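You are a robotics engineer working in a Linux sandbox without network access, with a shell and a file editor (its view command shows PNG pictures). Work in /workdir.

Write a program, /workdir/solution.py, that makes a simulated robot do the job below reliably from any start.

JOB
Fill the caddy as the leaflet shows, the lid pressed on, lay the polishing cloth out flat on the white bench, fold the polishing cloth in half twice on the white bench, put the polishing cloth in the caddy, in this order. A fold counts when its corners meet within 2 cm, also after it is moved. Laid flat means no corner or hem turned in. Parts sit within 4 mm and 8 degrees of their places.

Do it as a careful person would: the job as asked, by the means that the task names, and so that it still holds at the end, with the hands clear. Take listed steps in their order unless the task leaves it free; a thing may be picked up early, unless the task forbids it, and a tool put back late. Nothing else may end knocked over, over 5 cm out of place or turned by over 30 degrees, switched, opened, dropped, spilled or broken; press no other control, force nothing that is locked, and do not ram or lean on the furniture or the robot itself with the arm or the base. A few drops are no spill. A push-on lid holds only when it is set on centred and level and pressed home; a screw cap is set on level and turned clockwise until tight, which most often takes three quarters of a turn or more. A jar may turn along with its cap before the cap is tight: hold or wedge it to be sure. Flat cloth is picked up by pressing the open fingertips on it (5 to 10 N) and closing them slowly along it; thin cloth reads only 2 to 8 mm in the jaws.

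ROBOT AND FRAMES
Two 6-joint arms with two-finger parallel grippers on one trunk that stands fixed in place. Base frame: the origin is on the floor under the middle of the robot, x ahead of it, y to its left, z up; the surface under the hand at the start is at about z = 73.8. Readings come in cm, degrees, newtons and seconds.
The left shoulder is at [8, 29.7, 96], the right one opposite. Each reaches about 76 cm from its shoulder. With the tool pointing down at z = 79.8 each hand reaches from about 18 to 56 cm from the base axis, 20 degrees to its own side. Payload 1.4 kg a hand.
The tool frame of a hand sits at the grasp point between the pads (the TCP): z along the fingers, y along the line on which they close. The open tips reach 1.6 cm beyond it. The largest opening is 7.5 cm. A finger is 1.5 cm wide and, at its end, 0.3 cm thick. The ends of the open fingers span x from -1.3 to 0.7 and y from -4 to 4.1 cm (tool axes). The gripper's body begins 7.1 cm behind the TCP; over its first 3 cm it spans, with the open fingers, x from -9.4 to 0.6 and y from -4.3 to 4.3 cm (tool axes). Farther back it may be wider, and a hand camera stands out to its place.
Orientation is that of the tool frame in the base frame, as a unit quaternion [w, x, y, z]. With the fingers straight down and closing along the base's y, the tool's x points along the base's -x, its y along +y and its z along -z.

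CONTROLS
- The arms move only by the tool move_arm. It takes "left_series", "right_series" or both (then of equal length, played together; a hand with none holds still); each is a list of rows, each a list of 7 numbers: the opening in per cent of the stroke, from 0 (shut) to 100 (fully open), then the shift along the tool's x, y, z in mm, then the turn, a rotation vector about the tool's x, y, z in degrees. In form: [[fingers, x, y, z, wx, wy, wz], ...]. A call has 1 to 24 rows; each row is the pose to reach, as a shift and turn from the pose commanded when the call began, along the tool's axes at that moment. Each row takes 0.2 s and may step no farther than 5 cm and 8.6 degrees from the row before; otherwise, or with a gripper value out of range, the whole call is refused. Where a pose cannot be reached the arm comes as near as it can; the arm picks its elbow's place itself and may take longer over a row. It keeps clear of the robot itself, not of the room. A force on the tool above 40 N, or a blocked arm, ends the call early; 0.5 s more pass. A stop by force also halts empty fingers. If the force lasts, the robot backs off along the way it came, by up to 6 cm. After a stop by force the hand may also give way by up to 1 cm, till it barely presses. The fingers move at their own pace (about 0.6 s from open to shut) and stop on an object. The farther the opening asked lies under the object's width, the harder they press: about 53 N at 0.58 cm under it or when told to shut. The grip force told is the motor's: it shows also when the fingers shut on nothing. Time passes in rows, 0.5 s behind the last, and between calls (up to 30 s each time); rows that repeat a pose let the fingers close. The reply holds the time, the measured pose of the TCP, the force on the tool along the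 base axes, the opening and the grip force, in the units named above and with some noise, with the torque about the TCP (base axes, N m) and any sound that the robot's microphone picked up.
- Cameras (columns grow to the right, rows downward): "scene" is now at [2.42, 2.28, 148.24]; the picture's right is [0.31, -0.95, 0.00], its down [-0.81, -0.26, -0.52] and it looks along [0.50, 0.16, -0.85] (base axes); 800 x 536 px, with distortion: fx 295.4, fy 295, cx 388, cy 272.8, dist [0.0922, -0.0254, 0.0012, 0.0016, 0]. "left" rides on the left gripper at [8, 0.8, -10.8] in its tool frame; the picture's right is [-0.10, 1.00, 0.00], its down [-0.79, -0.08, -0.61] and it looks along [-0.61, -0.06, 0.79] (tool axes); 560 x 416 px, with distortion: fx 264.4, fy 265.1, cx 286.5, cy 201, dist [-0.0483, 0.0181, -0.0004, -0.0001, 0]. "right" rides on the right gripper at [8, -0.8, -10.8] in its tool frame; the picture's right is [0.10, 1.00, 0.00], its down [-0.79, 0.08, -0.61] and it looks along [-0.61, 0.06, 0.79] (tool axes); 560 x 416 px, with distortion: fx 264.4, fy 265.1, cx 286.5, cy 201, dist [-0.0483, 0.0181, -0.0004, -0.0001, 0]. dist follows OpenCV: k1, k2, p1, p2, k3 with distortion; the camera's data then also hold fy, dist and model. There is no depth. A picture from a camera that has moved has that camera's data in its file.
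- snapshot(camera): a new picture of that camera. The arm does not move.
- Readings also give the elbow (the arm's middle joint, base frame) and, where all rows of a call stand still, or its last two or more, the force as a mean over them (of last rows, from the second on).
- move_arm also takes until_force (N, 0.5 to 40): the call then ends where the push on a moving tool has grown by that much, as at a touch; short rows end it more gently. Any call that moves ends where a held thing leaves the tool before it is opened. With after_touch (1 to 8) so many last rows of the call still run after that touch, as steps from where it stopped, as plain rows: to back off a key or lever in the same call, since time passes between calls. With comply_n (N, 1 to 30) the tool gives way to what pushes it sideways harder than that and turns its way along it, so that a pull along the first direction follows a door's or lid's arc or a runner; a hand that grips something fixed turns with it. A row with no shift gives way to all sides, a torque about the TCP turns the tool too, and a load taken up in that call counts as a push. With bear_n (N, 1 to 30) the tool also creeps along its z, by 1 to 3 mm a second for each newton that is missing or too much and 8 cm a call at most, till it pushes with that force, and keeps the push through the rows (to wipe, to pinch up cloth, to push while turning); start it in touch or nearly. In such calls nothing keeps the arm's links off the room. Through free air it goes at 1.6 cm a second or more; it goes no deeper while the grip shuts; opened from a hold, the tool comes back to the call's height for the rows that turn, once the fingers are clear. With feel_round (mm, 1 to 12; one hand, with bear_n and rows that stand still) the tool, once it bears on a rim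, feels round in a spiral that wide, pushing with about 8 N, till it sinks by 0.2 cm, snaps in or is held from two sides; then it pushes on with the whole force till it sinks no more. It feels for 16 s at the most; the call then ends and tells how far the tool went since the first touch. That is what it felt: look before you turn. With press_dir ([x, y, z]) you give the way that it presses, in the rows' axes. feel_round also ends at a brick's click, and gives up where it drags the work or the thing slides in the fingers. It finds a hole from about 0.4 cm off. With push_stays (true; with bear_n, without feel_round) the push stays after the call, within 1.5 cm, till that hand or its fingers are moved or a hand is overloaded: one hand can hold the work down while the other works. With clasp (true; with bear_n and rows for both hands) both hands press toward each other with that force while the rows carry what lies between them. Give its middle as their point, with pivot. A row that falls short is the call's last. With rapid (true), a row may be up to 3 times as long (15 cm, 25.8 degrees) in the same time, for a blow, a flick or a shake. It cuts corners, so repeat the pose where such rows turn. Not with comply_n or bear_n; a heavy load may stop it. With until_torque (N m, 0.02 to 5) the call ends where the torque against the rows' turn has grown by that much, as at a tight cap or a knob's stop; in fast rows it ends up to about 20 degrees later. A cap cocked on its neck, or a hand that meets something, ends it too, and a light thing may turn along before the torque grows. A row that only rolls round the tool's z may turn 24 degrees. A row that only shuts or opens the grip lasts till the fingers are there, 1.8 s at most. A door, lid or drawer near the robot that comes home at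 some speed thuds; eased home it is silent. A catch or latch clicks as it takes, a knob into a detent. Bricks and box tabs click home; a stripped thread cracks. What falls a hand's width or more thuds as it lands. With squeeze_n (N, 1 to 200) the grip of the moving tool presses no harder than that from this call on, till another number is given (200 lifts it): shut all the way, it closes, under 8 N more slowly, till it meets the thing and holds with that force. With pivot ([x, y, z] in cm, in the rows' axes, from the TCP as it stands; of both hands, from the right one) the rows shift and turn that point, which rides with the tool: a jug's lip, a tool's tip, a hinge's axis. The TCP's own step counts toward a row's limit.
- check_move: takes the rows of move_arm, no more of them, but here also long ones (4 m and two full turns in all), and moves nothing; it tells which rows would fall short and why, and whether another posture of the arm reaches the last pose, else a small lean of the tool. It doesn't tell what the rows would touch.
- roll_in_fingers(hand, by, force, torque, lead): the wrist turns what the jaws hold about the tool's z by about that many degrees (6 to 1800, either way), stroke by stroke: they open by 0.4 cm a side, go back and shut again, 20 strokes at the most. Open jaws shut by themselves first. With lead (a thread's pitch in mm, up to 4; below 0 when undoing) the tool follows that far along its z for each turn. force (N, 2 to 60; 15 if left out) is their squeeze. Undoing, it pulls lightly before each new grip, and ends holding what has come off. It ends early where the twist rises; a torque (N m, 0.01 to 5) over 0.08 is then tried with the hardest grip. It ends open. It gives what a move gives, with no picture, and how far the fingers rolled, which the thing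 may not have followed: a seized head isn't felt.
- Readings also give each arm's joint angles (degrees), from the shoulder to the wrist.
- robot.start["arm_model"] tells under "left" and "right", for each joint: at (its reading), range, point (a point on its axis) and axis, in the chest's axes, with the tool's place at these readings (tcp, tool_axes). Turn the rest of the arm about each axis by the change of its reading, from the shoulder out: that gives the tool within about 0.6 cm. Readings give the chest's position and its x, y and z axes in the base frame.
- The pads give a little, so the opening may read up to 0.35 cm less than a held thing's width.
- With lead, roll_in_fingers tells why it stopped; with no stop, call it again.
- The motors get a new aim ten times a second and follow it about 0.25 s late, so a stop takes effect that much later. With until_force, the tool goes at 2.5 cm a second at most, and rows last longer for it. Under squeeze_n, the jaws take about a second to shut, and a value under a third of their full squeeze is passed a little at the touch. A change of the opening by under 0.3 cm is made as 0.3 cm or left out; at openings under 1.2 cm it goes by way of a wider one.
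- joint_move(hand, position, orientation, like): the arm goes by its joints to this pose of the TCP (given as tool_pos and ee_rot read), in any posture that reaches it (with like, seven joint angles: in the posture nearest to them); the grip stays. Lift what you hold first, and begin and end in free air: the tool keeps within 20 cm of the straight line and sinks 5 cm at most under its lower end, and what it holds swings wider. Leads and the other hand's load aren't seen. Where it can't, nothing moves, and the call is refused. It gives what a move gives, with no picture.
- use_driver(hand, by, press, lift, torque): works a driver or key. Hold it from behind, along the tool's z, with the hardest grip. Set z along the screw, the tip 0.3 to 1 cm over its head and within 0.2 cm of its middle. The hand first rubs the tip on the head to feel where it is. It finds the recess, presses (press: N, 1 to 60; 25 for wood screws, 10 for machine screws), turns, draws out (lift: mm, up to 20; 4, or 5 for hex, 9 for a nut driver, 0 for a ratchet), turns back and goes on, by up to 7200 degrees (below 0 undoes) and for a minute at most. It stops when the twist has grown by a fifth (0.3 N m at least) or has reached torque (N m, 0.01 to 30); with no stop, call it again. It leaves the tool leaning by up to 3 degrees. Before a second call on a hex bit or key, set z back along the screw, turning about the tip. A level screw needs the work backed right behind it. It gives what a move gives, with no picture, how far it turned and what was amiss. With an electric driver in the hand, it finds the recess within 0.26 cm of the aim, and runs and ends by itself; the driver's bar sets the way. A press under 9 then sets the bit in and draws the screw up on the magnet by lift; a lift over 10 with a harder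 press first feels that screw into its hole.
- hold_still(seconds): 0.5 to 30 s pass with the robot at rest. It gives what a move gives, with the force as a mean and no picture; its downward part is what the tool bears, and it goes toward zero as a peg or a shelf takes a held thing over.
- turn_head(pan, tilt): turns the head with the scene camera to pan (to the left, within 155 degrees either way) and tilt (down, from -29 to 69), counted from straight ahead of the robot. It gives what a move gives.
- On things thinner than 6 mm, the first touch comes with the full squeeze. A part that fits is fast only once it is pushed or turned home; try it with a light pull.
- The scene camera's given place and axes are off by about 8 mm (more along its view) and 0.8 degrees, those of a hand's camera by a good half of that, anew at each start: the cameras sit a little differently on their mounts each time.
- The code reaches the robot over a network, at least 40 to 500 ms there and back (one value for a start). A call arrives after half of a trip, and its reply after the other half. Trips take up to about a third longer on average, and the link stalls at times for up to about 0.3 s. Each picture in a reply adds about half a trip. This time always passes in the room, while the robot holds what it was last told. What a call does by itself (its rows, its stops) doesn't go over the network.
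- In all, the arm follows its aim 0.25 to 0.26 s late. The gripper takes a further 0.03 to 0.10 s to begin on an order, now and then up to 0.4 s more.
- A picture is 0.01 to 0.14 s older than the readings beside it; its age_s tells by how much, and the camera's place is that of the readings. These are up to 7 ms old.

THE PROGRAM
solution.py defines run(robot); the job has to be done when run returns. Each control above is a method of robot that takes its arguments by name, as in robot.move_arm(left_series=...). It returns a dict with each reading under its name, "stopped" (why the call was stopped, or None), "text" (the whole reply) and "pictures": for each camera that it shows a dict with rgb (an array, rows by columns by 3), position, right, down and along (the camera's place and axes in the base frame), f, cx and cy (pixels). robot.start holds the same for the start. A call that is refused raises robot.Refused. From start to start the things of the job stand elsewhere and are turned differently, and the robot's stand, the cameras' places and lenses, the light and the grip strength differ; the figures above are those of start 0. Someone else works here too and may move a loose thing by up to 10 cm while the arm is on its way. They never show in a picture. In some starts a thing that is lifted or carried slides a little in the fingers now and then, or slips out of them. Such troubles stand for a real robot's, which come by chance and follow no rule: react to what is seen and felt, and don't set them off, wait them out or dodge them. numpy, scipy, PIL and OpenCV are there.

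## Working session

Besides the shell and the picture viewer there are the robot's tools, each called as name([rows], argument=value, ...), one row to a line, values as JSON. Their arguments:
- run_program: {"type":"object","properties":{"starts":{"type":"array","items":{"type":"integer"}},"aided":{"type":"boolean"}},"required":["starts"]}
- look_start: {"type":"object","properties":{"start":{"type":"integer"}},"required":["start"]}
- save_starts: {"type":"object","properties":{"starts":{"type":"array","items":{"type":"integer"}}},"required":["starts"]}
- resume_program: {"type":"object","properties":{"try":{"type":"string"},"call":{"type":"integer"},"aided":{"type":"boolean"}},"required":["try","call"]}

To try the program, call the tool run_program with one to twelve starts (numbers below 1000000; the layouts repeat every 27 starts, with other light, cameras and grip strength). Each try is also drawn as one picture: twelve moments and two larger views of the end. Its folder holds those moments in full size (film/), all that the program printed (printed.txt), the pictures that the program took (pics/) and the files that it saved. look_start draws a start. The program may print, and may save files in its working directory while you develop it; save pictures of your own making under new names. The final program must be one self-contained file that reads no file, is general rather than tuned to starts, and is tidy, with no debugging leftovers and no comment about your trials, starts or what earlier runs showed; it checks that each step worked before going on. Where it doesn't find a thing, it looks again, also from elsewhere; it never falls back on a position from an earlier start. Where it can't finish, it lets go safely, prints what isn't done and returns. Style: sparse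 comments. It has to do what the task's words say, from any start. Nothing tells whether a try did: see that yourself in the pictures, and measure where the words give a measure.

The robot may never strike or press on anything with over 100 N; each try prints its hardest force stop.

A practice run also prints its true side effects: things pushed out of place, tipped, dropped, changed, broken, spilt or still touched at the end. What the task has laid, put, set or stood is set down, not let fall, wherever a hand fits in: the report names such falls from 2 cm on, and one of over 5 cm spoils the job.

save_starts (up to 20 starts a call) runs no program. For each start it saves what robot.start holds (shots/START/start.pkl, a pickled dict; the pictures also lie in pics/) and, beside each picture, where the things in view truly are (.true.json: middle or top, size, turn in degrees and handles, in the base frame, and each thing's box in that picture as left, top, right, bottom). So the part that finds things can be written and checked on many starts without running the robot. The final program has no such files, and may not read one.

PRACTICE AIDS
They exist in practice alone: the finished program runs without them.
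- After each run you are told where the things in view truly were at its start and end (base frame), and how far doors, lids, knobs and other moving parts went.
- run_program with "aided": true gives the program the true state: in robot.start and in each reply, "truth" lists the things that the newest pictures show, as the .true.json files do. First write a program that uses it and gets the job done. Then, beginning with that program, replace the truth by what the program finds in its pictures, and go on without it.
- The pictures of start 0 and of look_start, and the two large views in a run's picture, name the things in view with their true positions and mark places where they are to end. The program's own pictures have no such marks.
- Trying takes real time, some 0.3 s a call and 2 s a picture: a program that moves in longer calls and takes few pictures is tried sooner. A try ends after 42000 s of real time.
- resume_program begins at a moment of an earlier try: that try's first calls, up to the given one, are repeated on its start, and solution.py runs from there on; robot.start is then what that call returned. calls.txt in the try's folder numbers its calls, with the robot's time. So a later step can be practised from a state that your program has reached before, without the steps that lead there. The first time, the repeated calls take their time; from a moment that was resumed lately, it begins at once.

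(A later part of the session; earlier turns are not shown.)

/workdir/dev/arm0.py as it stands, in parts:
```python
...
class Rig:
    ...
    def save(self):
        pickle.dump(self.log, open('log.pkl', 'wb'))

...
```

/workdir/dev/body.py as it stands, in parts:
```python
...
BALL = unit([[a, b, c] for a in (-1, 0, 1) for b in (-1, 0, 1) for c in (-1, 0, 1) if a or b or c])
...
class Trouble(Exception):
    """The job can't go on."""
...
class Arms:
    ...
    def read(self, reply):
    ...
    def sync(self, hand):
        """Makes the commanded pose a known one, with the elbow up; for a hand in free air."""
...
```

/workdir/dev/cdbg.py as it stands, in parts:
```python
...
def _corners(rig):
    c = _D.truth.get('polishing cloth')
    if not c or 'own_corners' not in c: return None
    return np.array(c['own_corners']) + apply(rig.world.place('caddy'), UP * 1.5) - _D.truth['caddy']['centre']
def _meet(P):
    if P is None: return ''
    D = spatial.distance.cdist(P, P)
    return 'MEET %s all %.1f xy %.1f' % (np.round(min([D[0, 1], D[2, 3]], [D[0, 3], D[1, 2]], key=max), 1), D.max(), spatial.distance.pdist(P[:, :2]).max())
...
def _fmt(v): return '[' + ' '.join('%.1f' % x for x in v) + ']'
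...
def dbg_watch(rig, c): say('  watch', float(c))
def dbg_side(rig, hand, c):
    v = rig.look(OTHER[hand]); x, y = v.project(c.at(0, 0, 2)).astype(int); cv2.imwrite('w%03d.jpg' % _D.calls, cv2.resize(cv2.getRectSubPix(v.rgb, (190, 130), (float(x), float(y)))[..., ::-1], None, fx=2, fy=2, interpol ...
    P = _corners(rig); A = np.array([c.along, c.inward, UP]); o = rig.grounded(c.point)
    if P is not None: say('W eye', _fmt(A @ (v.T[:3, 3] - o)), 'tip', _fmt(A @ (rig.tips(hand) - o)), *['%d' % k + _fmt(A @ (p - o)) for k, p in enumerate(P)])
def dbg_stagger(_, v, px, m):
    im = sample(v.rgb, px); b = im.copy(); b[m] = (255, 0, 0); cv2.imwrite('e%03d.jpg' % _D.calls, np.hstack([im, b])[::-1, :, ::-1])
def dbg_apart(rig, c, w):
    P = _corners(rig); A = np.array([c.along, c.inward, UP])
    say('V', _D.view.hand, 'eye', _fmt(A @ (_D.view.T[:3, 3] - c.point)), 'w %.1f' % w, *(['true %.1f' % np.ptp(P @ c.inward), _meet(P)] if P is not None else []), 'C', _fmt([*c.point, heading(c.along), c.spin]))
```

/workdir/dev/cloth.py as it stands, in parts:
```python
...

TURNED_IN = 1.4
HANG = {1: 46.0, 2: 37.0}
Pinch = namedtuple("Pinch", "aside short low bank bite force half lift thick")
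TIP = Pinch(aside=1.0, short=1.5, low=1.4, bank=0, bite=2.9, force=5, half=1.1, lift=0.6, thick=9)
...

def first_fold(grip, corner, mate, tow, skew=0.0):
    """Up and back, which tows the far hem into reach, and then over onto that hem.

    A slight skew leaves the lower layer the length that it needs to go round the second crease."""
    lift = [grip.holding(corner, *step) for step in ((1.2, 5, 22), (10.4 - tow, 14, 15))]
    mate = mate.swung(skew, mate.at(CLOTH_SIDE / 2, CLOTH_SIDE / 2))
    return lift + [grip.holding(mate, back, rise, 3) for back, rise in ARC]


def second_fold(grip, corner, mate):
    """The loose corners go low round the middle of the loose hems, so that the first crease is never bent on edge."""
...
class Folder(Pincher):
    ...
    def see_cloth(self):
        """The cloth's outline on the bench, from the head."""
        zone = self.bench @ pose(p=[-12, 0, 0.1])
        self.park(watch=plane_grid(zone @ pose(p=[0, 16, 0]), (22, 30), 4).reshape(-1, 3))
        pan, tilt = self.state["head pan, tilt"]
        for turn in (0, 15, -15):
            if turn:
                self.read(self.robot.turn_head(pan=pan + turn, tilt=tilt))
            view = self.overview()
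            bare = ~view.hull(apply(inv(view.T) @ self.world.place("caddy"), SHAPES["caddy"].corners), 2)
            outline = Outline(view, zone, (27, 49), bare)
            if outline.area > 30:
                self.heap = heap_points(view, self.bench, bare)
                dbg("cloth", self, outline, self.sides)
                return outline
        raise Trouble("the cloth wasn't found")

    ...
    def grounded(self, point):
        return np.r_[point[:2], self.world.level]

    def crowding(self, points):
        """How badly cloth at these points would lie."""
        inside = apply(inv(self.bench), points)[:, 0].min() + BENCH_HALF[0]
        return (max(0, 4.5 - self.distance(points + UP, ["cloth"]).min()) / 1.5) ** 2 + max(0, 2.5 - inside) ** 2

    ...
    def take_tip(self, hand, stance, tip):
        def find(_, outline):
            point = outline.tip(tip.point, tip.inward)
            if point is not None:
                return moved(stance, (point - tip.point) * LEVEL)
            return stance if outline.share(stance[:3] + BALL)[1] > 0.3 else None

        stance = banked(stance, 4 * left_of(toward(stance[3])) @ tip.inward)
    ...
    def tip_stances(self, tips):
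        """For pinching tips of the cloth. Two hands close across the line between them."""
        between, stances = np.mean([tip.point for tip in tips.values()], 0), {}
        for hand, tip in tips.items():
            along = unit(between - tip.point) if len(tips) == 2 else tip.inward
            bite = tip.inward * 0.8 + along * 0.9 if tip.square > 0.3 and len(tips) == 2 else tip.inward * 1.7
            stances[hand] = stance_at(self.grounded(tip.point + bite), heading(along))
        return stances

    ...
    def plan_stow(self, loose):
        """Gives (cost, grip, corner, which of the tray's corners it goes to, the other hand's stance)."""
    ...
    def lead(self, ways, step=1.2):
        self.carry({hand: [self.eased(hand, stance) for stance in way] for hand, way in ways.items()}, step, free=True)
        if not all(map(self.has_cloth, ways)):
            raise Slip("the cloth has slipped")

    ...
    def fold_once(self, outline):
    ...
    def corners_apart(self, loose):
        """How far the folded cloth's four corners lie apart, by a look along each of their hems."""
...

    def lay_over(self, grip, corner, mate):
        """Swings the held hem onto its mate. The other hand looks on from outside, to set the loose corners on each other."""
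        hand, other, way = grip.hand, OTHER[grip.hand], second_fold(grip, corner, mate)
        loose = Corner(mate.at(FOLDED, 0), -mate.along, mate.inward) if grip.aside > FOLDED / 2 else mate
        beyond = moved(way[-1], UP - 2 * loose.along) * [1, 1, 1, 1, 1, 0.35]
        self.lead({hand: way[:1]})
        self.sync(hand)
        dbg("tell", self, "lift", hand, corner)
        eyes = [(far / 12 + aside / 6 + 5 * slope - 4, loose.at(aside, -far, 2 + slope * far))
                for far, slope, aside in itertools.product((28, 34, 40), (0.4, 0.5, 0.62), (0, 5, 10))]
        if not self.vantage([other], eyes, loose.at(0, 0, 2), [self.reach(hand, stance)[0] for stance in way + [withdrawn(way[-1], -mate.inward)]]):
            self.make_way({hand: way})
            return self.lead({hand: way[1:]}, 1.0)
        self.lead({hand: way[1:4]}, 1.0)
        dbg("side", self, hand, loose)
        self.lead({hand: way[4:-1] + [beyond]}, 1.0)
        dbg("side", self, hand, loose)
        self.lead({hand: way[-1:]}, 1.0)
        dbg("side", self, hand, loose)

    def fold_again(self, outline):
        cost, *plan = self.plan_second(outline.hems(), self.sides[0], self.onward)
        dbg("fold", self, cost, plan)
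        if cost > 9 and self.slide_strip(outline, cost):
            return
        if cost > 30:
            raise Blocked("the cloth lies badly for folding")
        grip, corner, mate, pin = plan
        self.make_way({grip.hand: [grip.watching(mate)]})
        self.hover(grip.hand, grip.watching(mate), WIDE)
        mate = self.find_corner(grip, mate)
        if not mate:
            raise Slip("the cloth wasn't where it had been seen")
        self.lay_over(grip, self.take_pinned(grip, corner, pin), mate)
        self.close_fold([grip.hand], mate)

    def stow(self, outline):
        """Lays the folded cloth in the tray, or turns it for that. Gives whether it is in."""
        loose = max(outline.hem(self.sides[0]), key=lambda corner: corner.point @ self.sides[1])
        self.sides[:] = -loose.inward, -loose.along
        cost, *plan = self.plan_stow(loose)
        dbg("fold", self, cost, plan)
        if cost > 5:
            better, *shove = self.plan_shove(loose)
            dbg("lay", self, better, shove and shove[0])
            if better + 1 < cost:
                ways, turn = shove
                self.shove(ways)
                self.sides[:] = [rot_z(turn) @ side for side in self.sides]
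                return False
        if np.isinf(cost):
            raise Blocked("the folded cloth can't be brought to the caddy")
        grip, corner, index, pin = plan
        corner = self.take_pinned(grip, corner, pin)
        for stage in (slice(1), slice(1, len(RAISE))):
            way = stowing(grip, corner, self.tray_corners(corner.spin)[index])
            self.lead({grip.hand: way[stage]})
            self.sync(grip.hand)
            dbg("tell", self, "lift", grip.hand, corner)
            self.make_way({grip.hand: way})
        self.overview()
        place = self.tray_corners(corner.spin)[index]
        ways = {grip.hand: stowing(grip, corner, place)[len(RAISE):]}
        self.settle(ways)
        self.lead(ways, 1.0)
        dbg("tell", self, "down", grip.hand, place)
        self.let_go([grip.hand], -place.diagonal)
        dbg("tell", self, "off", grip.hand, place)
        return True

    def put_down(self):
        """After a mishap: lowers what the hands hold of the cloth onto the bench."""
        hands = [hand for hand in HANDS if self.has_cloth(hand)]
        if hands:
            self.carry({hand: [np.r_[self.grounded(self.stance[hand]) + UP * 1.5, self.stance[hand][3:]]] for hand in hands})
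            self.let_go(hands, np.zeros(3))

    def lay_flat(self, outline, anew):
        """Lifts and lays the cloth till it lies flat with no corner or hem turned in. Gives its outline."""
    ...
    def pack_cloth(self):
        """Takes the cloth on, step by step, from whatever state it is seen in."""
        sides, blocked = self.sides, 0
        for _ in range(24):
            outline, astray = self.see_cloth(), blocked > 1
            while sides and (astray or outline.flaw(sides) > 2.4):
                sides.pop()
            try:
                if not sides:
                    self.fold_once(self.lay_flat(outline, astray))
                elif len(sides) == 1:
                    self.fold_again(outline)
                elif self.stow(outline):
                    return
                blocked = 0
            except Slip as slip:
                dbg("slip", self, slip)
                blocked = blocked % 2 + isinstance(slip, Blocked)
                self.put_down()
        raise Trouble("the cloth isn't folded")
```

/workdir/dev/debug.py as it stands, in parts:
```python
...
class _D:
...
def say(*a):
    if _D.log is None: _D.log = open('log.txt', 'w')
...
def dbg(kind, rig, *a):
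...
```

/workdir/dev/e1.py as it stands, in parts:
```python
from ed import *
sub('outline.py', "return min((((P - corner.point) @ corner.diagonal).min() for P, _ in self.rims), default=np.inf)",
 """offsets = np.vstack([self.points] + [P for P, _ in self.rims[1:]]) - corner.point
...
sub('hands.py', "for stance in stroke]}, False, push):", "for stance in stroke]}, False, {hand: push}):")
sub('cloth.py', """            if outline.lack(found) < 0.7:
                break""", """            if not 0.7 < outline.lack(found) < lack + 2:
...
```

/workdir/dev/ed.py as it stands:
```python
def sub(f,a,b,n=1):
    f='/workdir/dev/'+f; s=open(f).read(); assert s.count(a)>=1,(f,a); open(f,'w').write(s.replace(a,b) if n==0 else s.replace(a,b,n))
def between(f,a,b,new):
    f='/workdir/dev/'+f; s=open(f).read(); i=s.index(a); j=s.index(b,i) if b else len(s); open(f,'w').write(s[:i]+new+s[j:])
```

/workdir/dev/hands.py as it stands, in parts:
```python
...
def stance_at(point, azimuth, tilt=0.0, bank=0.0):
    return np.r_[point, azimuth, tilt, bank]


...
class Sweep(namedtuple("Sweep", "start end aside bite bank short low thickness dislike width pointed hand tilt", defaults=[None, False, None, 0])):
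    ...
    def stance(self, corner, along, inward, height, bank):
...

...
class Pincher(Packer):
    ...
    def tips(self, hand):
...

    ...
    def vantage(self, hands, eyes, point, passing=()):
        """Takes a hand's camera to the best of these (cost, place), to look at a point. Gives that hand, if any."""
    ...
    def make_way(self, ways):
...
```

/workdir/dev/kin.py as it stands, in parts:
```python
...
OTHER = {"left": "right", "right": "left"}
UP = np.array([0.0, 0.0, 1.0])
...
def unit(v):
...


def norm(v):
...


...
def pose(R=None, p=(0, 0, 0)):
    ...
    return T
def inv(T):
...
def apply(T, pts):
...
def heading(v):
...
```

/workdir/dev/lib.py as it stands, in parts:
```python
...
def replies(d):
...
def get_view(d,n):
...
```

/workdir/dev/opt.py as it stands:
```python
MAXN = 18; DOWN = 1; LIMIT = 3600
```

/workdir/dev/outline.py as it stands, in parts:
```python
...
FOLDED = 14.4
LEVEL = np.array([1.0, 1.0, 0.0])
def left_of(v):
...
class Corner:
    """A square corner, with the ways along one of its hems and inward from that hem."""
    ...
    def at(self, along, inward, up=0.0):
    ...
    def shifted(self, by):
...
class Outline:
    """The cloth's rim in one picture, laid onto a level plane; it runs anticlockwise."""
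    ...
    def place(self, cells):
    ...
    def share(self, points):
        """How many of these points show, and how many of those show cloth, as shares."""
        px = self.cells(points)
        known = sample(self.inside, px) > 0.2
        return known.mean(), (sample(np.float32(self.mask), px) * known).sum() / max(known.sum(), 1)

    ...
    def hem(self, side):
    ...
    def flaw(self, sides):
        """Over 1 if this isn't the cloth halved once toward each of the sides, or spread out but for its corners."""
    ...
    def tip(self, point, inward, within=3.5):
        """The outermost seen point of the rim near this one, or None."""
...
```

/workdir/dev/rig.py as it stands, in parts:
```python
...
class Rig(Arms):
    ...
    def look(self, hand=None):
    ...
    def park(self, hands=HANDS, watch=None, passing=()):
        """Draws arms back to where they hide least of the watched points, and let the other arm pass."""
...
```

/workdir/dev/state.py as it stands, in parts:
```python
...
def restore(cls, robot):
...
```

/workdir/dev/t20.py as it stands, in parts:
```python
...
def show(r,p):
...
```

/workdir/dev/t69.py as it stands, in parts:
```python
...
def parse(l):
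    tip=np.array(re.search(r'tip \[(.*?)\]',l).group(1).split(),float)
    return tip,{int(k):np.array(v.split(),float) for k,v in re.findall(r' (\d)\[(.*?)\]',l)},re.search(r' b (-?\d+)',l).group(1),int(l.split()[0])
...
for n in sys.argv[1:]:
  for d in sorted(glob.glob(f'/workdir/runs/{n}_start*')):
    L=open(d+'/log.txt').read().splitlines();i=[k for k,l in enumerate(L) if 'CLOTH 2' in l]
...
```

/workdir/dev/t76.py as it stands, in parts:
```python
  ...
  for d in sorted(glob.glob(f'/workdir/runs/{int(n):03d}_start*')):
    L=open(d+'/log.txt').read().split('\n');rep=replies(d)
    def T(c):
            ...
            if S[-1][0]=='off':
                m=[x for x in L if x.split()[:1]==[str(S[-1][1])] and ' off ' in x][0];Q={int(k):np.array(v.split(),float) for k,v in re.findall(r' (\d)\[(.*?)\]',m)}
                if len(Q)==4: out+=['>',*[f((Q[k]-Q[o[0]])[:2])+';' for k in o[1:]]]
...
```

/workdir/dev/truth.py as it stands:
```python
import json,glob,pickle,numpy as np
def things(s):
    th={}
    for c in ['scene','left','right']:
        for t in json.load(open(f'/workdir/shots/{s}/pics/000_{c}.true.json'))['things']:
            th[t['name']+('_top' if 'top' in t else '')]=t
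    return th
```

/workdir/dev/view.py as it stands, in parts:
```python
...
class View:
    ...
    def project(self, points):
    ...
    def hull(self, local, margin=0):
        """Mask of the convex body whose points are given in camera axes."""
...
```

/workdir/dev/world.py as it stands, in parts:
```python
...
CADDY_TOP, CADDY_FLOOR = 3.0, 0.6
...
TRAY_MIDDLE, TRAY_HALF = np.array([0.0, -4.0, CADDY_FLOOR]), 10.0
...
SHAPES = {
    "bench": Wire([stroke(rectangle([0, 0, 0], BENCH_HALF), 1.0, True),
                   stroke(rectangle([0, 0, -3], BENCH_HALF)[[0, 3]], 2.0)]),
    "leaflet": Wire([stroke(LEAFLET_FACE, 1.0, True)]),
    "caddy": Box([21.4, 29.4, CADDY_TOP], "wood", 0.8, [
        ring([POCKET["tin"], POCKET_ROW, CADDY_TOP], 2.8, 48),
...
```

```bash
cd /workdir/dev; grep -n "heap_points" *.py | grep -v "^t[0-9]\|^state"; python - <<'E'
from ed import *
sub('cloth.py','''            bare = ~view.hull(apply(inv(view.T) @ self.world.place("caddy"), SHAPES["caddy"].corners), 2)
            outline = Outline(view, zone, (27, 49), bare)
''','''            bare = np.ones_like(view.clear)
            outline = Outline(view, zone, (27, 49), bare)
''')
sub('cloth.py','''    def crowding(self, points):''','''    def past_tray(self, points):
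        """How far points lie outside the caddy's tray."""
        return np.abs(apply(inv(self.world.place("caddy")), points) - TRAY_MIDDLE)[..., :2].max(-1) - TRAY_HALF

    def crowding(self, points):''')
sub('cloth.py','''            return stance if outline.share(stance[:3] + BALL)[1] > 0.3 else None
''','''            return stance if outline.share(stance[:3] + BALL) > 0.3 or self.past_tray(tip.point) < 2 else None
''')
sub('outline.py','''        """How many of these points show, and how many of those show cloth, as shares."""''','''        """The share of cloth among those of these points that show."""''')
sub('outline.py','return known.mean(), (sample','return (sample')
sub('cloth.py','''            stances[hand] = stance_at(self.grounded(tip.point + bite), heading(along))
''','''            point = self.grounded(tip.point + bite)
            stances[hand] = stance_at(point + UP * CADDY_FLOOR * (self.past_tray(point) < 0), heading(along))
''')
between('cloth.py','    def lay_over(','    def fold_again(','''    def sighted(self, hand, corner, fingers):
        """Where a corner is, by a look along its hem with the hand that is free; if fingers hold it, where it is beside them."""
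        places = itertools.product((0, 5, 10), (22, 28, 34), (14, 19)) if fingers else itertools.product((0, 2), (-12, -6, 0, 6), (18, 23))
        eyes = [(aside / 6 + abs(far) / 12 + height / 8 - 2, corner.at(aside, far, height)) for aside, far, height in places]
        if not self.vantage([OTHER[hand]], eyes, corner.at(1, 1, 1), [self.q[hand]]):
            return None
        view = self.look(OTHER[hand])
        dbg("side", self, view, hand, corner, fingers)

    def lay_over(self, grip, corner, mate):
        """Swings the held hem onto its mate, so that their loose corners meet."""
        hand, way = grip.hand, second_fold(grip, corner, mate)
        held, loose = (Corner(end.at(FOLDED, 0), -end.along, end.inward) if grip.aside > FOLDED / 2 else end for end in (corner, mate))
        self.lead({hand: way[:1]})
        self.sync(hand)
        dbg("tell", self, "lift", hand, corner)
        self.sighted(hand, held, True)
        self.sighted(hand, loose, False)
        self.make_way({hand: way})
        self.lead({hand: way[1:]}, 1.0)

''')
between('cloth.py','    def stow(','        cost, *plan = self.plan_stow(loose)','''    def stow(self, outline, leeway):
        """Takes the folded cloth a step toward the tray while its corners meet. Gives whether it lies well there."""
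        loose = max(outline.hem(self.sides[0]), key=lambda corner: corner.point @ self.sides[1])
        self.sides[:] = -loose.inward, -loose.along
        past = self.past_tray(outline.points)
        if past.min() < 0:
            if past.max() > 1.5 or self.corners_apart(loose.shifted(UP * CADDY_FLOOR)) > MEET + leeway:
                raise Misfold("the cloth doesn't lie neatly in the caddy")
            return True
''')
sub('cloth.py','''        grip, corner, index, pin = plan
        corner = self.take_pinned''','''        if self.corners_apart(loose) > MEET + leeway + 0.2:
            raise Misfold("the cloth's corners don't meet")
        grip, corner, index, pin = plan
        corner = self.take_pinned''')
sub('cloth.py','''        dbg("tell", self, "off", grip.hand, place)
        return True
''','''        dbg("tell", self, "off", grip.hand, place)
        self.sides[:] = -place.inward, -place.along
        return False
''')
between('cloth.py','        sides, blocked = self.sides, 0','        raise Trouble("the cloth isn\'t folded")','''        sides, blocked, misfolds = self.sides, 0, 0
        for _ in range(60):
            outline, astray = self.see_cloth(), blocked > 1
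            while sides and (astray or outline.flaw(sides) > 2.4):
                sides.pop()
            try:
                if not sides:
                    self.fold_once(self.lay_flat(outline, astray))
                elif len(sides) == 1:
                    self.fold_again(outline)
                elif self.stow(outline, min(0.06 * misfolds, 0.3)):
                    return
                blocked = 0
            except Misfold as misfold:
                dbg("slip", self, misfold)
                misfolds += 1
                sides.clear()
            except Slip as slip:
                dbg("slip", self, slip)
                blocked = blocked % 2 + isinstance(slip, Blocked)
                self.put_down()
''')
sub('cloth.py','TURNED_IN = 1.4\n','TURNED_IN = 1.4\nMEET = 1.8\n')
sub('cloth.py','''def first_fold(''','''class Misfold(Trouble):
    """The cloth has to be laid out and folded anew."""


def first_fold(''')
between('cdbg.py','def dbg_side(','def dbg_stagger','''def dbg_side(rig, v, hand, c, fingers):
    x, y = v.project(c.at(1, 1, 2 * fingers)).astype(int); cv2.imwrite('w%03d.jpg' % _D.calls, cv2.resize(cv2.getRectSubPix(v.rgb, (190, 130), (float(x), float(y)))[..., ::-1], None, fx=2, fy=2, interpolation=cv2.INTER_CUBIC))
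    P = _corners(rig); A = np.array([c.along, c.inward, UP]); o = rig.grounded(c.point)
    _D.replies[-1][2]['side'] = dict(c=(c.point, c.along, c.inward), hand=hand, fingers=fingers, P=P, tips=rig.tips(hand), level=rig.world.level)
    if P is not None: say('W', int(fingers), 'eye', _fmt(A @ (v.T[:3, 3] - o)), 'tip', _fmt(A @ (rig.tips(hand) - o)), *['%d' % k + _fmt(A @ (p - o)) for k, p in enumerate(P) if norm(p - o) < 10])
''')
sub('cdbg.py','''    say('V', _D.view.hand''','''    _D.replies[-1][2]['apart'] = dict(c=(c.point, c.along, c.inward), P=P, w=w, level=rig.world.level); _D.notes.append('v%.1f' % w)
    say('V', _D.view.hand''')
E
grep -n "\.share(" *.py | grep -v "^t[0-9]\|^state"
cat > c25.py <<'E'

def run(robot):
    global MEET
    rig = restore(Folder, robot); stow = rig.stow; n = [0]
    def forced(outline, leeway):
        if stow(outline, 9):
            n[0] += 1
            if n[0] < ROUNDS: raise Misfold('forced')
            return True
    rig.stow = forced
    rig.pack_cloth()
    rig.park(); dbg("end", rig)
ROUNDS = 2; MAXN = 14; DOWN = 1; LIMIT = 2400
E
python build.py state c25
```

```text
cloth.py:71:                self.heap = heap_points(view, self.bench, bare)
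cloth_b.py:46:                self.heap, self.site = heap_points(view, self.bench, bare), self.find_site()
cloth_c.py:45:                self.heap, self.site = heap_points(view, self.bench, bare), self.find_site()
cloth_mid.py:47:                self.heap, self.site = heap_points(view, self.bench, bare), self.find_site()
cloth_old.py:43:                self.heap = heap_points(view, self.bench, bare)
cloth_pinch.py:55:                self.heap, self.site = heap_points(view, self.bench, bare), self.find_site()
find.py:182:def heap_points(view, bench, bare):
parts.py:125:                self.heap = heap_points(view, self.bench, ~self.cover(view, "bench"))
cloth.py:162:            return stance if outline.share(stance[:3] + BALL) > 0.3 or self.past_tray(tip.point) < 2 else None
cloth_b.py:115:            return stance if outline.share(stance[:3] + BALL)[1] > 0.3 else None
cloth_b.py:400:            if not self.has_cloth(hand) or (grip.width and self.close_look(hand, corner.point).share(behind)[1] > 0.2):
cloth_c.py:114:            return stance if outline.share(stance[:3] + BALL)[1] > 0.3 else None
cloth_c.py:400:            if not self.has_cloth(hand) or (grip.width and self.close_look(hand, corner.point).share(behind)[1] > 0.2):
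cloth_mid.py:113:            return stance if outline.share(stance[:3] + BALL)[1] > 0.3 else None
cloth_mid.py:417:        stayed = self.close_look(hand, corner.point).share(np.array([corner.at(a, b) for a in range(9) for b in (0.5, 1.5, 2.5)]))
cloth_old.py:108:            return stance if outline.share(stance[:3] + BALL)[1] > 0.3 else None
cloth_old.py:293:        stayed = self.close_look(hand, corner.point).share(np.array([corner.at(a, b) for a in range(9) for b in (0.5, 1.5, 2.5)]))
cloth_pinch.py:124:            return stance if outline.share(stance[:3] + BALL)[1] > 0.3 else None
cloth_pinch.py:390:            if not self.has_cloth(hand) or (grip.width and self.close_look(hand, corner.point).share(behind)[1] > 0.2):
3282 lines
```

resume_program(try="129_start202", call=357, aided=true)

```text
start 202: the program ran to its end; ended at 751 s after 3 calls; force stops 0; side effects: none; picture: runs/133_start202/film.png
truly, at the start (base frame, cm): caddy middle [46.6, -20.2, 75.8], turned -76.0 degrees; beeswax tin middle [49.7, 26.5, 76.5], turned -121.0 degrees; round wax brush middle [31.2, -4.3, 79.8], turned 30.0 degrees; small oil flask middle [47.0, 7.0, 78.5], turned -4.0 degrees; cork block middle [35.0, 3.6, 76.7], turned 107.0 degrees; tin lid middle [38.8, 22.8, 74.9], turned -49.0 degrees; polishing cloth middle [34.1, 40.9, 76.3], its own corners [[38.1, 38.1, 74.4], [41.9, 45.0, 76.4], [31.1, 41.5, 79.6], [23.0, 36.2, 74.4]], 21% lying open; white bench top [56.2, 13.3, 74.3], turned -80.0 degrees; caddy top [42.7, -21.1, 74.9], turned -76.0 degrees; brush stand middle [51.7, -0.7, 75.5], turned -80.0 degrees
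truly, at the end (base frame, cm): caddy middle [46.6, -20.2, 75.8], turned -76.0 degrees; beeswax tin middle [55.2, -10.6, 77.1], turned -156.0 degrees; round wax brush middle [56.5, -15.6, 80.4], turned -6.0 degrees; small oil flask middle [57.8, -20.1, 79.1], turned 30.0 degrees; cork block middle [59.0, -25.3, 77.3], turned 105.0 degrees; tin lid middle [55.2, -10.6, 79.0], turned -84.0 degrees; polishing cloth middle [43.4, 18.1, 74.6], its own corners [[52.7, 31.7, 74.5], [52.8, 31.0, 74.6], [46.9, 2.5, 75.9], [46.9, 3.9, 75.8]], 50% lying open; white bench top [56.2, 13.3, 74.3], turned -80.0 degrees; caddy top [42.7, -21.1, 74.9], turned -76.0 degrees
AttributeError: Can't get local object 'run.<locals>.forced'
s3@3 real 2s
```

```bash
cd /workdir/dev; cat > force.py <<'E'

_stow = Folder.stow
def _forced(rig, outline, leeway):
    if _stow(rig, outline, 9):
        _D.rounds = getattr(_D, 'rounds', 0) + 1; _D.notes.append(_meet(_corners(rig))[-6:])
        if _D.rounds < ROUNDS: raise Misfold('forced')
        return True
Folder.stow = _forced
E
cat > c25.py <<'E'

def run(robot):
    rig = restore(Folder, robot)
    rig.pack_cloth()
    rig.park(); dbg("end", rig)
ROUNDS = 2; MAXN = 14; DOWN = 1; LIMIT = 2400
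E
python build.py state c25 force
```

```text
3283 lines
```

resume_program(try="129_start202", call=357, aided=true)

```text
start 202: the program ran to its end; ended at 1771 s after 417 calls; force stops 0; side effects: none; picture: runs/134_start202/film.png
truly, at the start (base frame, cm): caddy middle [46.6, -20.2, 75.8], turned -76.0 degrees; beeswax tin middle [49.7, 26.5, 76.5], turned -121.0 degrees; round wax brush middle [31.2, -4.3, 79.8], turned 30.0 degrees; small oil flask middle [47.0, 7.0, 78.5], turned -4.0 degrees; cork block middle [35.0, 3.6, 76.7], turned 107.0 degrees; tin lid middle [38.8, 22.8, 74.9], turned -49.0 degrees; polishing cloth middle [34.1, 40.9, 76.3], its own corners [[38.1, 38.1, 74.4], [41.9, 45.0, 76.4], [31.1, 41.5, 79.6], [23.0, 36.2, 74.4]], 21% lying open; white bench top [56.2, 13.3, 74.3], turned -80.0 degrees; caddy top [42.7, -21.1, 74.9], turned -76.0 degrees; brush stand middle [51.7, -0.7, 75.5], turned -80.0 degrees
truly, at the end (base frame, cm): caddy middle [46.6, -20.2, 75.8], turned -76.0 degrees; beeswax tin middle [55.2, -10.6, 77.1], turned -156.0 degrees; round wax brush middle [56.5, -15.6, 80.4], turned -6.0 degrees; small oil flask middle [57.8, -20.1, 79.1], turned 30.0 degrees; cork block middle [59.0, -25.3, 77.3], turned 105.0 degrees; tin lid middle [55.2, -10.6, 79.0], turned -84.0 degrees; polishing cloth middle [43.0, -20.5, 75.6], its own corners [[37.4, -28.3, 75.0], [36.7, -28.4, 75.8], [35.9, -27.3, 75.2], [36.0, -26.2, 76.2]], 26% lying open; white bench top [56.2, 13.3, 74.3], turned -80.0 degrees; caddy top [42.7, -21.2, 74.9], turned -76.0 degrees
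F49 G26 G26 v0.6 v1.6 G29 v3.0 v6.2 xy 2.1 93:forced a29 a40 a68 a97 a98 F50 G26 G26 v3.0 v1.7 G28 v2.9 v6.5 xy 2.5 MEET [1.1 1.5] all 2.8 xy 2.5 real 2251s
```

```bash
cd /workdir/dev; ./lg 134 202 0 420 'route\|follow\|obs\|touch\|hold\|corner\|STAGE\|under\|lack\|track' 175; python sh.py 4 0.75 134:202:w,e
```

```text
3 750s CLOTH 1 area 0.49 flaw 0.46 [-0.4 -0.4 0.6 0.1] 0.50 0.40 open 0.50 [0.2 0.3 1.6 1.5] MEET [0.7 1.4] all 29.8 xy 29.8
3 750s FOLD 1.01 l t12 a11 at [37 34] in -99 pin t24
23 800s sweep left 15 0.30 1.30
26 804s T l lift 0.30 tip [10.8 2.2 2.6] b -42 l 0 0[15.3 2.0 3.9] 1[14.9 1.9 4.2] 
26 804s watch 2.63
28 806s W 1 eye [0.1 27.9 14.4] tip [3.6 2.2 2.6] 0[-0.9 2.0 3.9] 1[-0.5 1.9 4.2]
28 806s watch 1.91
30 809s W 0 eye [0.2 -12.1 17.9] tip [3.5 28.1 2.6] 2[1.5 -0.0 1.6] 3[1.6 1.4 1.6]
35 826s T l down 0.30 tip [10.2 2.3 2.5] b 32 l 0 0[14.4 1.5 3.8] 1[14.1 1.4 3.8] 2[13.4 -0.1 0.1] 3[14.3 1.4 1.6] 
38 832s T l off 4.95 tip [10.4 0.7 9.3] b 0 l 0 0[15.0 0.7 1.2] 1[14.4 -0.1 1.1] 2[13.4 -0.1 0.1] 3[14.8 1.3 1.0] MEET [0.7 1.4] all 2.2 xy 2.0
40 838s CLOTH 2 area 0.26 flaw 0.93 [0.7 1.2 0.6 0.3] 0.70 0.10 open 0.27 [1.2 1.1 0.1 1. ] MEET [0.7 1.4] all 2.2 xy 2.0
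40 838s FOLD inf 
40 838s lay 1.89 l [21 49]>[17 49] roll 26>-26 tilt 0 bank 0 lean 0
46 862s shoved [-0.8 -0.1 0.3]
50 871s CLOTH 2 area 0.26 flaw 1.03 [1.3 0.5 0.3 0.1] 0.80 0.10 open 0.27 [1.1 1.1 0.1 1. ] MEET [0.7 1.4] all 2.2 xy 2.0
50 871s FOLD 0.26 r t12 a0 at [35 0] in 120 pin t46
50 871s watch 3.64
52 876s V right eye [-11.1 -0.6 16.9] w 0.6 true 1.7 MEET [0.7 1.4] all 2.2 xy 2.0 C [36.0 0.6 74.3 30.8 1.0]
52 876s watch 3.89
54 880s V right eye [-11.1 -0.5 17.0] w 1.6 true 1.4 MEET [0.7 1.4] all 2.2 xy 2.0 C [36.0 0.6 74.3 120.8 -1.0]
70 918s sweep right 15 0.47 2.50
73 922s T r lift 0.47 tip [2.9 3.1 2.9] b 45 l 0 0[2.0 0.6 5.8] 1[1.3 1.2 5.6] 2[1.1 2.3 4.8] 3[1.6 1.2 5.0] 
77 934s T r lift 0.47 tip [7.0 6.9 29.2] b 24 l 0 0[6.6 5.8 32.7] 1[5.9 6.3 32.6] 2[5.5 7.2 31.6] 3[6.1 6.3 32.0] 
83 954s T r down 0.47 tip [2.9 3.5 2.9] b 45 l 0 0[1.9 1.2 6.1] 1[1.1 1.9 5.9] 2[0.9 3.1 5.2] 3[1.5 2.0 5.4] 
86 960s T r off 3.98 tip [2.0 2.2 9.9] b 0 l 0 0[0.8 0.1 1.7] 1[-0.1 0.8 1.6] 2[-0.2 1.9 0.8] 3[0.3 0.5 1.5] MEET [0.7 1.3] all 2.2 xy 2.1
89 966s CLOTH 2 area 0.29 flaw 1.34 [1.5 1.7 1.1 1.5] 1.10 0.40 open 0.26 [1.7 1.6 0.8 1.5] MEET [0.7 1.3] all 2.2 xy 2.1
89 966s watch 3.95
91 971s V right eye [-11.0 -0.4 16.8] w 3.0 true 1.8 MEET [0.7 1.3] all 2.2 xy 2.1 C [37.8 -31.1 74.9 16.2 1.0]
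91 971s watch 4.50
93 974s V right eye [-11.0 -0.6 17.2] w 6.2 true 0.9 MEET [0.7 1.3] all 2.2 xy 2.1 C [37.8 -31.1 74.9 106.2 -1.0]
93 974s SLIP forced
95 979s CLOTH 0 area 0.29 flaw 10.91 open 0.26 
95 979s SITE 21.43 [46. 19.] 1
108 1034s pinch l 1.4/4 1.27 [-52. 24. 1.] 
110 1043s lay -7.70 l [46 17]>[14 55] roll -46>12 tilt 24 bank 0 lean 0
119 1074s CLOTH 0 area 0.40 flaw 14.80 open 0.42 
132 1101s pinch r 1.0/0 0.20 [53. 24. -4.] 
144 1121s pinch l 1.0/9 0.33 [ 53. -24. -4.] 
157 1140s stretch 33.41 31.68
158 1141s lay -0.64 l [-3 17]>[36 24] roll 22>61 tilt 0 bank 0 lean 0 r [-9 48]>[31 56] roll 12>54 tilt 24 bank 0 lean 7
164 1163s ! {'left': "row 1 (row 1: the arm can't take that pose from this posture; short by 0.0 cm and 4.0 degrees)"}
173 1193s CLOTH 0 area 0.68 flaw 11.98 open 0.66 
186 1216s pinch r 0.9/0 0.25 [65. 24. -3.] 
197 1237s ! {'stopped': 'stopped in row 1 (left hand): the held thing left the tool; the commanded pose is now the measure
200 1241s pinch l 1.1/3 0.20 [-95. 0. 2.] 
205 1251s stretch 29.12 26.60
206 1252s lay -0.39 l [-1 22]>[38 30] roll -61>-52 tilt 12 bank 0 lean 0 r [-6 49]>[34 56] roll -3>36 tilt 24 bank 0 lean 9
212 1273s ! {'left': "row 1 (row 1: the arm can't take that pose from this posture; short by 0.0 cm and 3.0 degrees)"}
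222 1306s CLOTH 0 area 0.97 flaw 0.42 [-0.5 -0.5 -0.5 -0.5] 0.80 0.30 open 0.97 [0.1 0.1 0.1 0.1] 
222 1306s lay 0.00 r [11 49]>[11 49] roll 79>79 tilt 0 bank 0 lean 0
231 1334s lay 0.49 l [33 54]>[33 54] roll -112>-112 tilt 0 bank 0 lean 0
235 1349s lay 0.00 l [38 32]>[38 32] roll -46>-46 tilt 0 bank 0 lean 1
238 1354s lay 0.00 l [16 28]>[16 28] roll 43>43 tilt 0 bank 0 lean 0
242 1364s CLOTH 0 area 0.98 flaw 0.50 [-0.3 -0.4 -0.6 -0.4] 0.60 0.30 open 0.98 [0.1 0.1 0.1 0.1] 
242 1364s FOLD 3.64 l t12 r t24 pin t36 tow 12
255 1397s sweep left 15 7.03 0.00
266 1420s sweep left 22 7.00 0.00
277 1444s sweep left 10 7.00 0.30
291 1474s sweep left 18 0.20 1.20
304 1501s sweep right 15 0.20 1.50
317 1521s T l down 0.20 tip [2.5 1.0 2.2] b -3 l 0 2[1.1 0.3 3.8] 3[0.2 -0.2 0.1] 
320 1527s T l off 6.35 tip [2.4 -0.4 8.7] b 0 l 0 2[0.9 -1.4 0.9] 3[0.2 -0.3 0.1] MEET [2. 1.6] all 29.9 xy 29.9
324 1539s CLOTH 1 area 0.50 flaw 0.43 [ 0.5 0.1 -0.3 0.6] 0.40 0.30 open 0.51 [0.1 1.4 0.9 0.1] MEET [2. 1.6] all 29.9 xy 29.9
324 1539s FOLD 1.02 l t12 a11 at [37 34] in -98 pin t24
343 1587s sweep left 15 0.28 1.60
346 1591s T l lift 0.28 tip [10.5 2.4 2.4] b -42 l 0 2[13.9 1.9 3.9] 3[12.5 1.7 3.9] 
346 1591s watch 2.63
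348 1594s W 1 eye [-0.3 28.1 13.8] tip [3.9 2.4 2.4] 2[0.5 1.9 3.9] 3[1.9 1.7 3.9]
348 1594s watch 1.92
350 1598s W 0 eye [-0.1 -6.0 18.3] tip [3.6 28.3 2.4] 0[-0.3 1.6 0.1] 1[0.5 0.3 1.4]
355 1615s T l down 0.28 tip [10.3 2.5 2.3] b 32 l 0 0[15.0 1.7 0.1] 1[14.2 1.2 1.6] 2[13.4 1.5 3.6] 3[12.1 1.4 4.1] 
358 1621s T l off 4.90 tip [10.5 0.6 9.4] b 0 l 0 0[15.0 1.7 0.1] 1[14.5 1.0 1.1] 2[13.8 0.1 0.5] 3[12.4 0.0 1.8] MEET [1.3 1.9] all 3.5 xy 3.1
360 1627s CLOTH 2 area 0.26 flaw 0.90 [0.5 0.9 1.2 0.3] 1.00 0.30 open 0.26 [0.1 1.1 0.5 1.8] MEET [1.3 1.9] all 3.5 xy 3.1
360 1627s FOLD inf 
360 1627s lay 1.64 l [20 50]>[16 49] roll 26>-26 tilt 0 bank 0 lean 0
366 1651s shoved [-0.6 0.2 0.3]
370 1659s CLOTH 2 area 0.26 flaw 0.99 [1.3 0.9 0.6 0.4] 1.20 0.30 open 0.26 [0.1 1.1 0.5 1.9] MEET [1.3 2. ] all 3.6 xy 3.1
370 1659s FOLD 0.26 r t12 a0 at [34 0] in 123 pin t46
370 1659s watch 3.62
372 1664s V right eye [-11.1 -0.7 17.0] w 3.0 true 2.8 MEET [1.3 2. ] all 3.6 xy 3.1 C [34.6 0.1 74.3 34.0 1.0]
372 1664s watch 3.90
374 1668s V right eye [-11.1 -0.6 17.0] w 1.7 true 1.5 MEET [1.3 2. ] all 3.6 xy 3.1 C [34.6 0.1 74.3 124.0 -1.0]
392 1710s sweep right 15 0.53 2.80
395 1713s T r lift 0.53 tip [2.8 3.0 3.0] b 45 l 0 0[1.3 2.4 4.5] 1[1.1 1.6 5.3] 2[0.4 2.6 5.3] 3[0.4 3.7 5.2] 
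399 1726s T r lift 0.53 tip [6.8 6.7 29.4] b 20 l 1 0[5.5 7.0 31.6] 1[5.7 6.6 32.5] 2[4.8 7.6 32.4] 3[4.8 8.7 32.0] 
405 1746s T r down 0.53 tip [2.7 3.6 2.8] b 45 l 0 0[1.0 3.0 4.7] 1[0.8 2.4 5.5] 2[-0.0 3.4 5.5] 3[0.0 4.4 5.3] 
408 1751s T r off 4.03 tip [2.1 2.2 10.1] b 0 l 0 0[0.3 1.7 0.7] 1[-0.4 1.8 1.5] 2[-0.9 3.0 0.9] 3[-0.6 4.1 1.9] MEET [1.1 1.5] all 2.8 xy 2.5
411 1757s CLOTH 2 area 0.28 flaw 1.71 [1.5 2.2 1.1 0.9] 1.10 0.60 open 0.26 [0.7 1.5 0.9 1.9] MEET [1.1 1.5] all 2.8 xy 2.5
411 1757s watch 3.92
413 1763s V right eye [-11.1 -0.3 16.9] w 2.9 true 2.3 MEET [1.1 1.5] all 2.8 xy 2.5 C [36.3 -29.4 74.9 6.5 1.0]
413 1763s watch 4.42
415 1765s V right eye [-11.0 -0.6 17.0] w 6.5 true 1.4 MEET [1.1 1.5] all 2.8 xy 2.5 C [36.3 -29.4 74.9 96.5 -1.0]
417 1770s END MEET [1.1 1.5] all 2.8 xy 2.5
```

View /workdir/v/a.png

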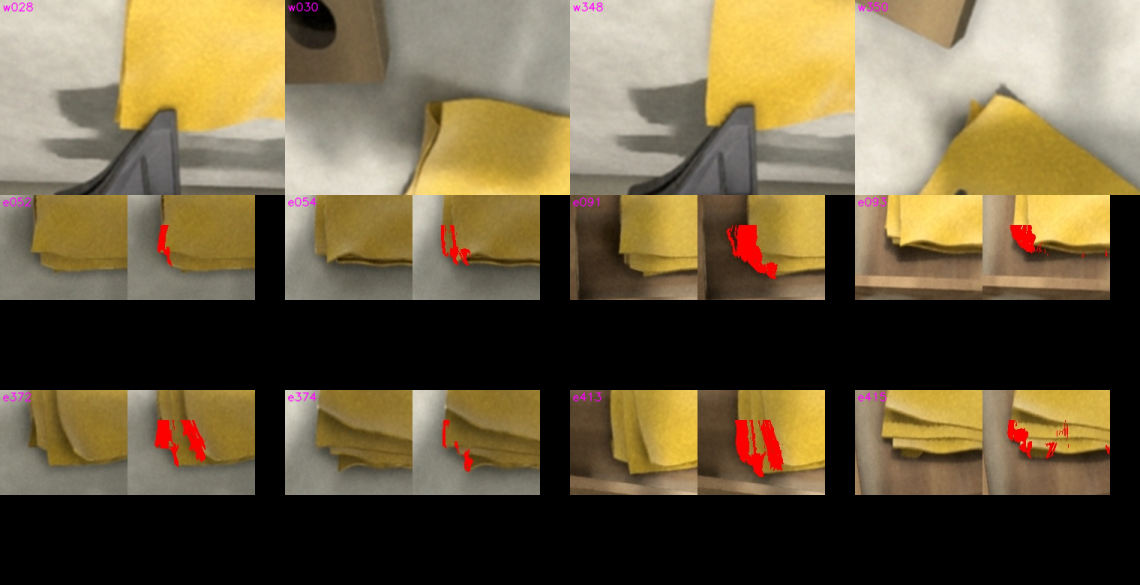

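```bash
cd /workdir/dev; for r in 130 131 132; do ./lg $r 202 0 100 | grep " W " | cut -c1-140; done; python sh.py 4 0.75 131:202:w 132:202:w
```

```text
29 815s W eye [-0.1 -39.9 22.1] tip [12.9 15.1 4.1] 0[12.9 11.8 5.3] 1[13.1 12.2 5.3] 2[1.0 0.1 0.2] 3[0.9 1.6 1.8]
31 819s W eye [-0.1 -39.9 22.1] tip [9.4 6.1 4.2] 0[6.5 3.8 5.6] 1[7.0 4.0 5.5] 2[1.0 0.1 0.2] 3[0.8 1.5 1.8]
33 822s W eye [-0.1 -39.9 22.1] tip [6.9 4.2 3.7] 0[3.3 2.3 5.1] 1[3.7 2.3 4.9] 2[1.0 0.1 0.2] 3[0.8 1.5 1.8]
35 824s W eye [-0.1 -39.9 22.1] tip [3.9 2.5 2.5] 0[-0.3 1.3 4.1] 1[0.0 1.3 4.0] 2[1.0 0.0 0.1] 3[0.2 1.6 1.6]
41 832s W eye [-0.1 -39.9 22.1] tip [4.0 0.7 9.2] 0[-0.8 0.8 1.1] 1[-0.1 0.1 1.0] 2[1.0 0.0 0.1] 3[-0.5 1.5 0.9]
29 814s W eye [-0.0 -40.2 18.1] tip [12.8 15.1 4.1] 0[12.4 11.3 5.2] 1[12.9 12.0 5.4] 2[1.0 0.3 0.2] 3[0.8 1.6 1.8]
31 820s W eye [-0.0 -40.2 18.1] tip [1.7 2.4 3.5] 0[-3.0 2.0 5.2] 1[-2.3 1.6 5.3] 2[0.9 -0.1 0.1] 3[0.5 1.3 1.7]
33 823s W eye [-0.0 -40.2 18.1] tip [3.9 2.2 2.5] 0[-0.9 1.4 3.8] 1[-0.3 1.3 4.0] 2[0.9 -0.1 0.2] 3[1.0 1.5 1.6]
```

View /workdir/v/a.png

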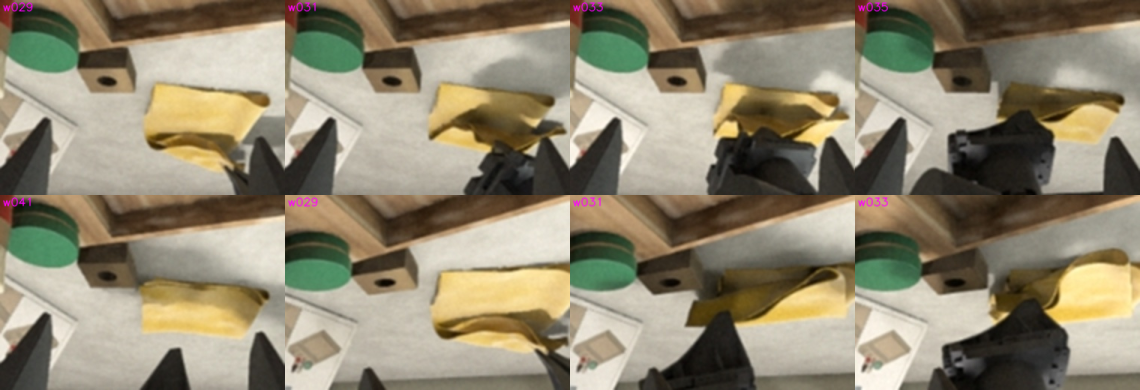

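```bash
cd /workdir/dev; cat > t77.py <<'E'
# fold 2: near/far edge offsets in the left hand's looks versus where the corners end
from lib import *
import re
np.set_printoptions(precision=1,suppress=True,linewidth=220)
def parse(l):
    tip=np.array(re.search(r'tip \[(.*?)\]',l).group(1).split(),float)
    return tip,{int(k):np.array(v.split(),float) for k,v in re.findall(r' (\d)\[(.*?)\]',l)}
def edges(d,n,ks):
    v=get_view(d,n);B=v.info['bench'];t=v.truth
    cad=[r for r in replies(d)[:n+1] if r[2].get('truth') and any(x['name']=='caddy' and 'top' not in x for x in (r[2]['truth']['things'] if isinstance(r[2]['truth'],dict) else r[2]['truth']))][-1][2]['truth']
    cad=[x for x in (cad['things'] if isinstance(cad,dict) else cad) if x['name']=='caddy' and 'top' not in x][0]
    off=apply(v.info['things']['caddy'],UP*1.5)-cad['centre'];P=np.array(t['polishing cloth']['own_corners'])+off;mid=t['polishing cloth']['centre']+off
    a=P[ks].mean(0);b=np.delete(P,ks,0).mean(0);inw=unit((b-a)*LEVEL);al=left_of(inw)*np.sign(left_of(inw)@(a-mid));p=a-al*FOLDED;p[2]=B[2,3]+.15
    o=Outline(v,pose(B[:3,:3],p),(20,20),np.ones_like(v.clear));c=o.corner(Corner(p,al,inw),FOLDED)
    u,w=np.array([c.along,c.inward])@(o.points[o.seen]-c.point).T
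    return [np.median(u[(abs(u-x)<2.5)&(w>lo)&(w<hi)])-x for x,lo,hi in((0,2,8),(FOLDED,1.5,3.5),(FOLDED,4,8))]
rows=[]
for n in sys.argv[1:]:
  for d in sorted(glob.glob(f'/workdir/runs/{n}_start*')):
    L=open(d+'/log.txt').read().splitlines();i=[k for k,l in enumerate(L) if 'CLOTH 2' in l]
    if not i: continue
    f=[k for k,l in enumerate(L[:i[0]]) if 'FOLD' in l][-1];S=L[f:i[0]];T=[l for l in S if ' T ' in l]
    if 'a3' in L[f] or len(T)<3: continue
    (tl,Pl),(td,Pd),(to,Po)=map(parse,T[-3:])
    held=[k for k in Pl if k in Pd and k in Po];mate=[k for k in Pd if k not in Pl and k in Po]
    if len(held)!=2 or len(mate)!=2: continue
    C=[int(l.split()[0]) for l in S if ' corner ' in l];m=lambda P,ks:np.mean([P[k] for k in ks],0)
    try: row=np.r_[edges(d,C[0],mate),m(Po,mate)[0],edges(d,C[-1],held),(m(Pl,held)-tl)[0],max(Pl[k][0] for k in held)-tl[0],(m(Po,held)-td)[0],td[0]]
    except Exception as e: print(d,e);continue
    rows.append(row);print(d[-12:],row);replies.__globals__['_R'].clear()
R=np.array(rows);R=R[np.isfinite(R).all(1)];np.save('/tmp/r77',R);print(R.mean(0),R.std(0));np.set_printoptions(precision=2);print(np.corrcoef(R.T)[[3,9]])
E
python t77.py 11[0-9] 126 127 129 2>&1 | tail -42
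```

```text
Traceback (most recent call last):
  File "/workdir/dev/t77.py", line 22, in <module>
    f=[k for k,l in enumerate(L[:i[0]]) if 'FOLD' in l][-1];S=L[f:i[0]];T=[l for l in S if ' T ' in l]
      ~~~~~~~~~~~~~~~~~~~~~~~~~~~~~~~~~~~~~~~~~~~~~~~~~^^^^
IndexError: list index out of range
```

```bash
cd /workdir/dev; ls /workdir/runs | awk -F_ '{print $1}' | uniq -c | awk '$1>2&&$2>95{printf "%s:%s ",$2,$1}'; sed -i "s/    if not i: continue/    if not i or not any('FOLD' in l for l in L[:i[0]]): continue/" t77.py; python t77.py 11[0-9] 126 127 129 2>&1 | tail -42
```

```text
097:12 115:6 116:12 126:12 127:12 129:12 
numpy/_core/fromnumeric.py:3860: RuntimeWarning: Mean of empty slice.
  return _methods._mean(a, axis=axis, dtype=dtype,
numpy/_core/_methods.py:144: RuntimeWarning: invalid value encountered in scalar divide
  ret = ret.dtype.type(ret / rcount)
/114_start62 [ 0.   0.7  nan 13.2 -0.   0.7  0.2  3.6  4.1  3.9  9.7]
116_start135 [ 0.   1.   nan 13.1  0.   0.6  0.3  2.9  3.3  4.6  9.7]
116_start136 [-0.   1.1  nan 14.2  0.   0.9  1.   4.7  4.7  4.7 10.1]
116_start139 [ 0.   2.1  0.9 14.2  0.   0.6  1.   3.3  3.9  4.1 10.1]
116_start140 [ 0.   0.7  nan 14.4  0.   0.1  0.3  4.6  4.7  4.7  9.9]
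116_start142 [ 0.1  1.4  1.  13.8  0.1  1.4  1.   5.8  6.1  5.6  9.9]
116_start143 [-0.1  nan  nan 13.1  0.   1.7  1.5  3.7  3.8  4.1 10. ]
116_start145 [ 0.   2.3  nan 14.8 -0.   2.3  1.7  5.   5.2  4.6 10. ]
116_start147 [ 0.   2.2  1.9 14.9  0.   1.9  1.9  5.6  5.9  5.6  9.8]
127_start173 [ 0.   nan  nan 12.9  0.   nan  nan  3.9  4.1  2.7  9.4]
127_start174 [ 0.1  1.7  nan 15.   0.   0.  -0.1  5.   5.7  4.6  9.3]
127_start177 [ 0.1  1.3  nan 14.2 -0.   1.7  nan  4.9  4.9  5.   9.2]
127_start178 [-0.   1.7  1.5 14.2 -0.  -0.1  0.2  3.9  5.   4.3  9.3]
127_start181 [-0.   1.1  1.6 14.2  0.   0.   0.2  4.1  4.1  4.1  9.6]
127_start182 [-0.   nan  2.3 14.9  0.1  1.7  1.6  4.   4.   4.2  9.2]
127_start183 [ 0.   2.2  nan 13.9 -0.   1.4  1.6  4.   4.4  4.2  9.4]
129_start196 [ 0.   1.2  0.8 14.8  0.   1.4  1.9  3.6  4.   2.8  9.6]
129_start198 [ 0.   1.7  1.8 14.3 -0.   0.4  0.4  2.6  2.8  3.2 10. ]
129_start200 [ 0.   1.   0.5 14.1  0.   2.3  1.8  3.4  3.5  3.9 10.1]
129_start202 [ 0.   0.6  0.7 14.2  0.   0.8  1.3  4.4  4.6  4.8 10.2]
129_start205 [-0.   2.3  2.2 13.8 -0.   1.8  1.   3.9  4.   4.2 10.1]
129_start207 [ 0.   1.3  nan 13.2  0.   1.5  0.7  3.7  3.8  4.1 10.3]
129_start211 [ 0.   0.8  nan 14.   0.   2.   1.1  2.2  2.4  3.1 10.3]
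129_start212 [-0.   2.   2.  14.6 -0.   1.2  1.1  4.2  4.7  4.1 10.2]
129_start213 [ 0.1  1.4  1.3 14.1  0.   2.3  1.8  3.9  4.   4.3 10.1]
[ 0.   1.6  1.4 14.3  0.   1.2  1.1  4.1  4.4  4.2  9.9] [0.  0.5 0.5 0.3 0.  0.8 0.6 0.9 0.9 0.8 0.3]
[[-0.14  0.12  0.1   1.   -0.12  0.05  0.42  0.06  0.12 -0.18 -0.21]
 [ 0.28  0.12  0.07 -0.18  0.57  0.16  0.08  0.88  0.85  1.    0.06]]
```

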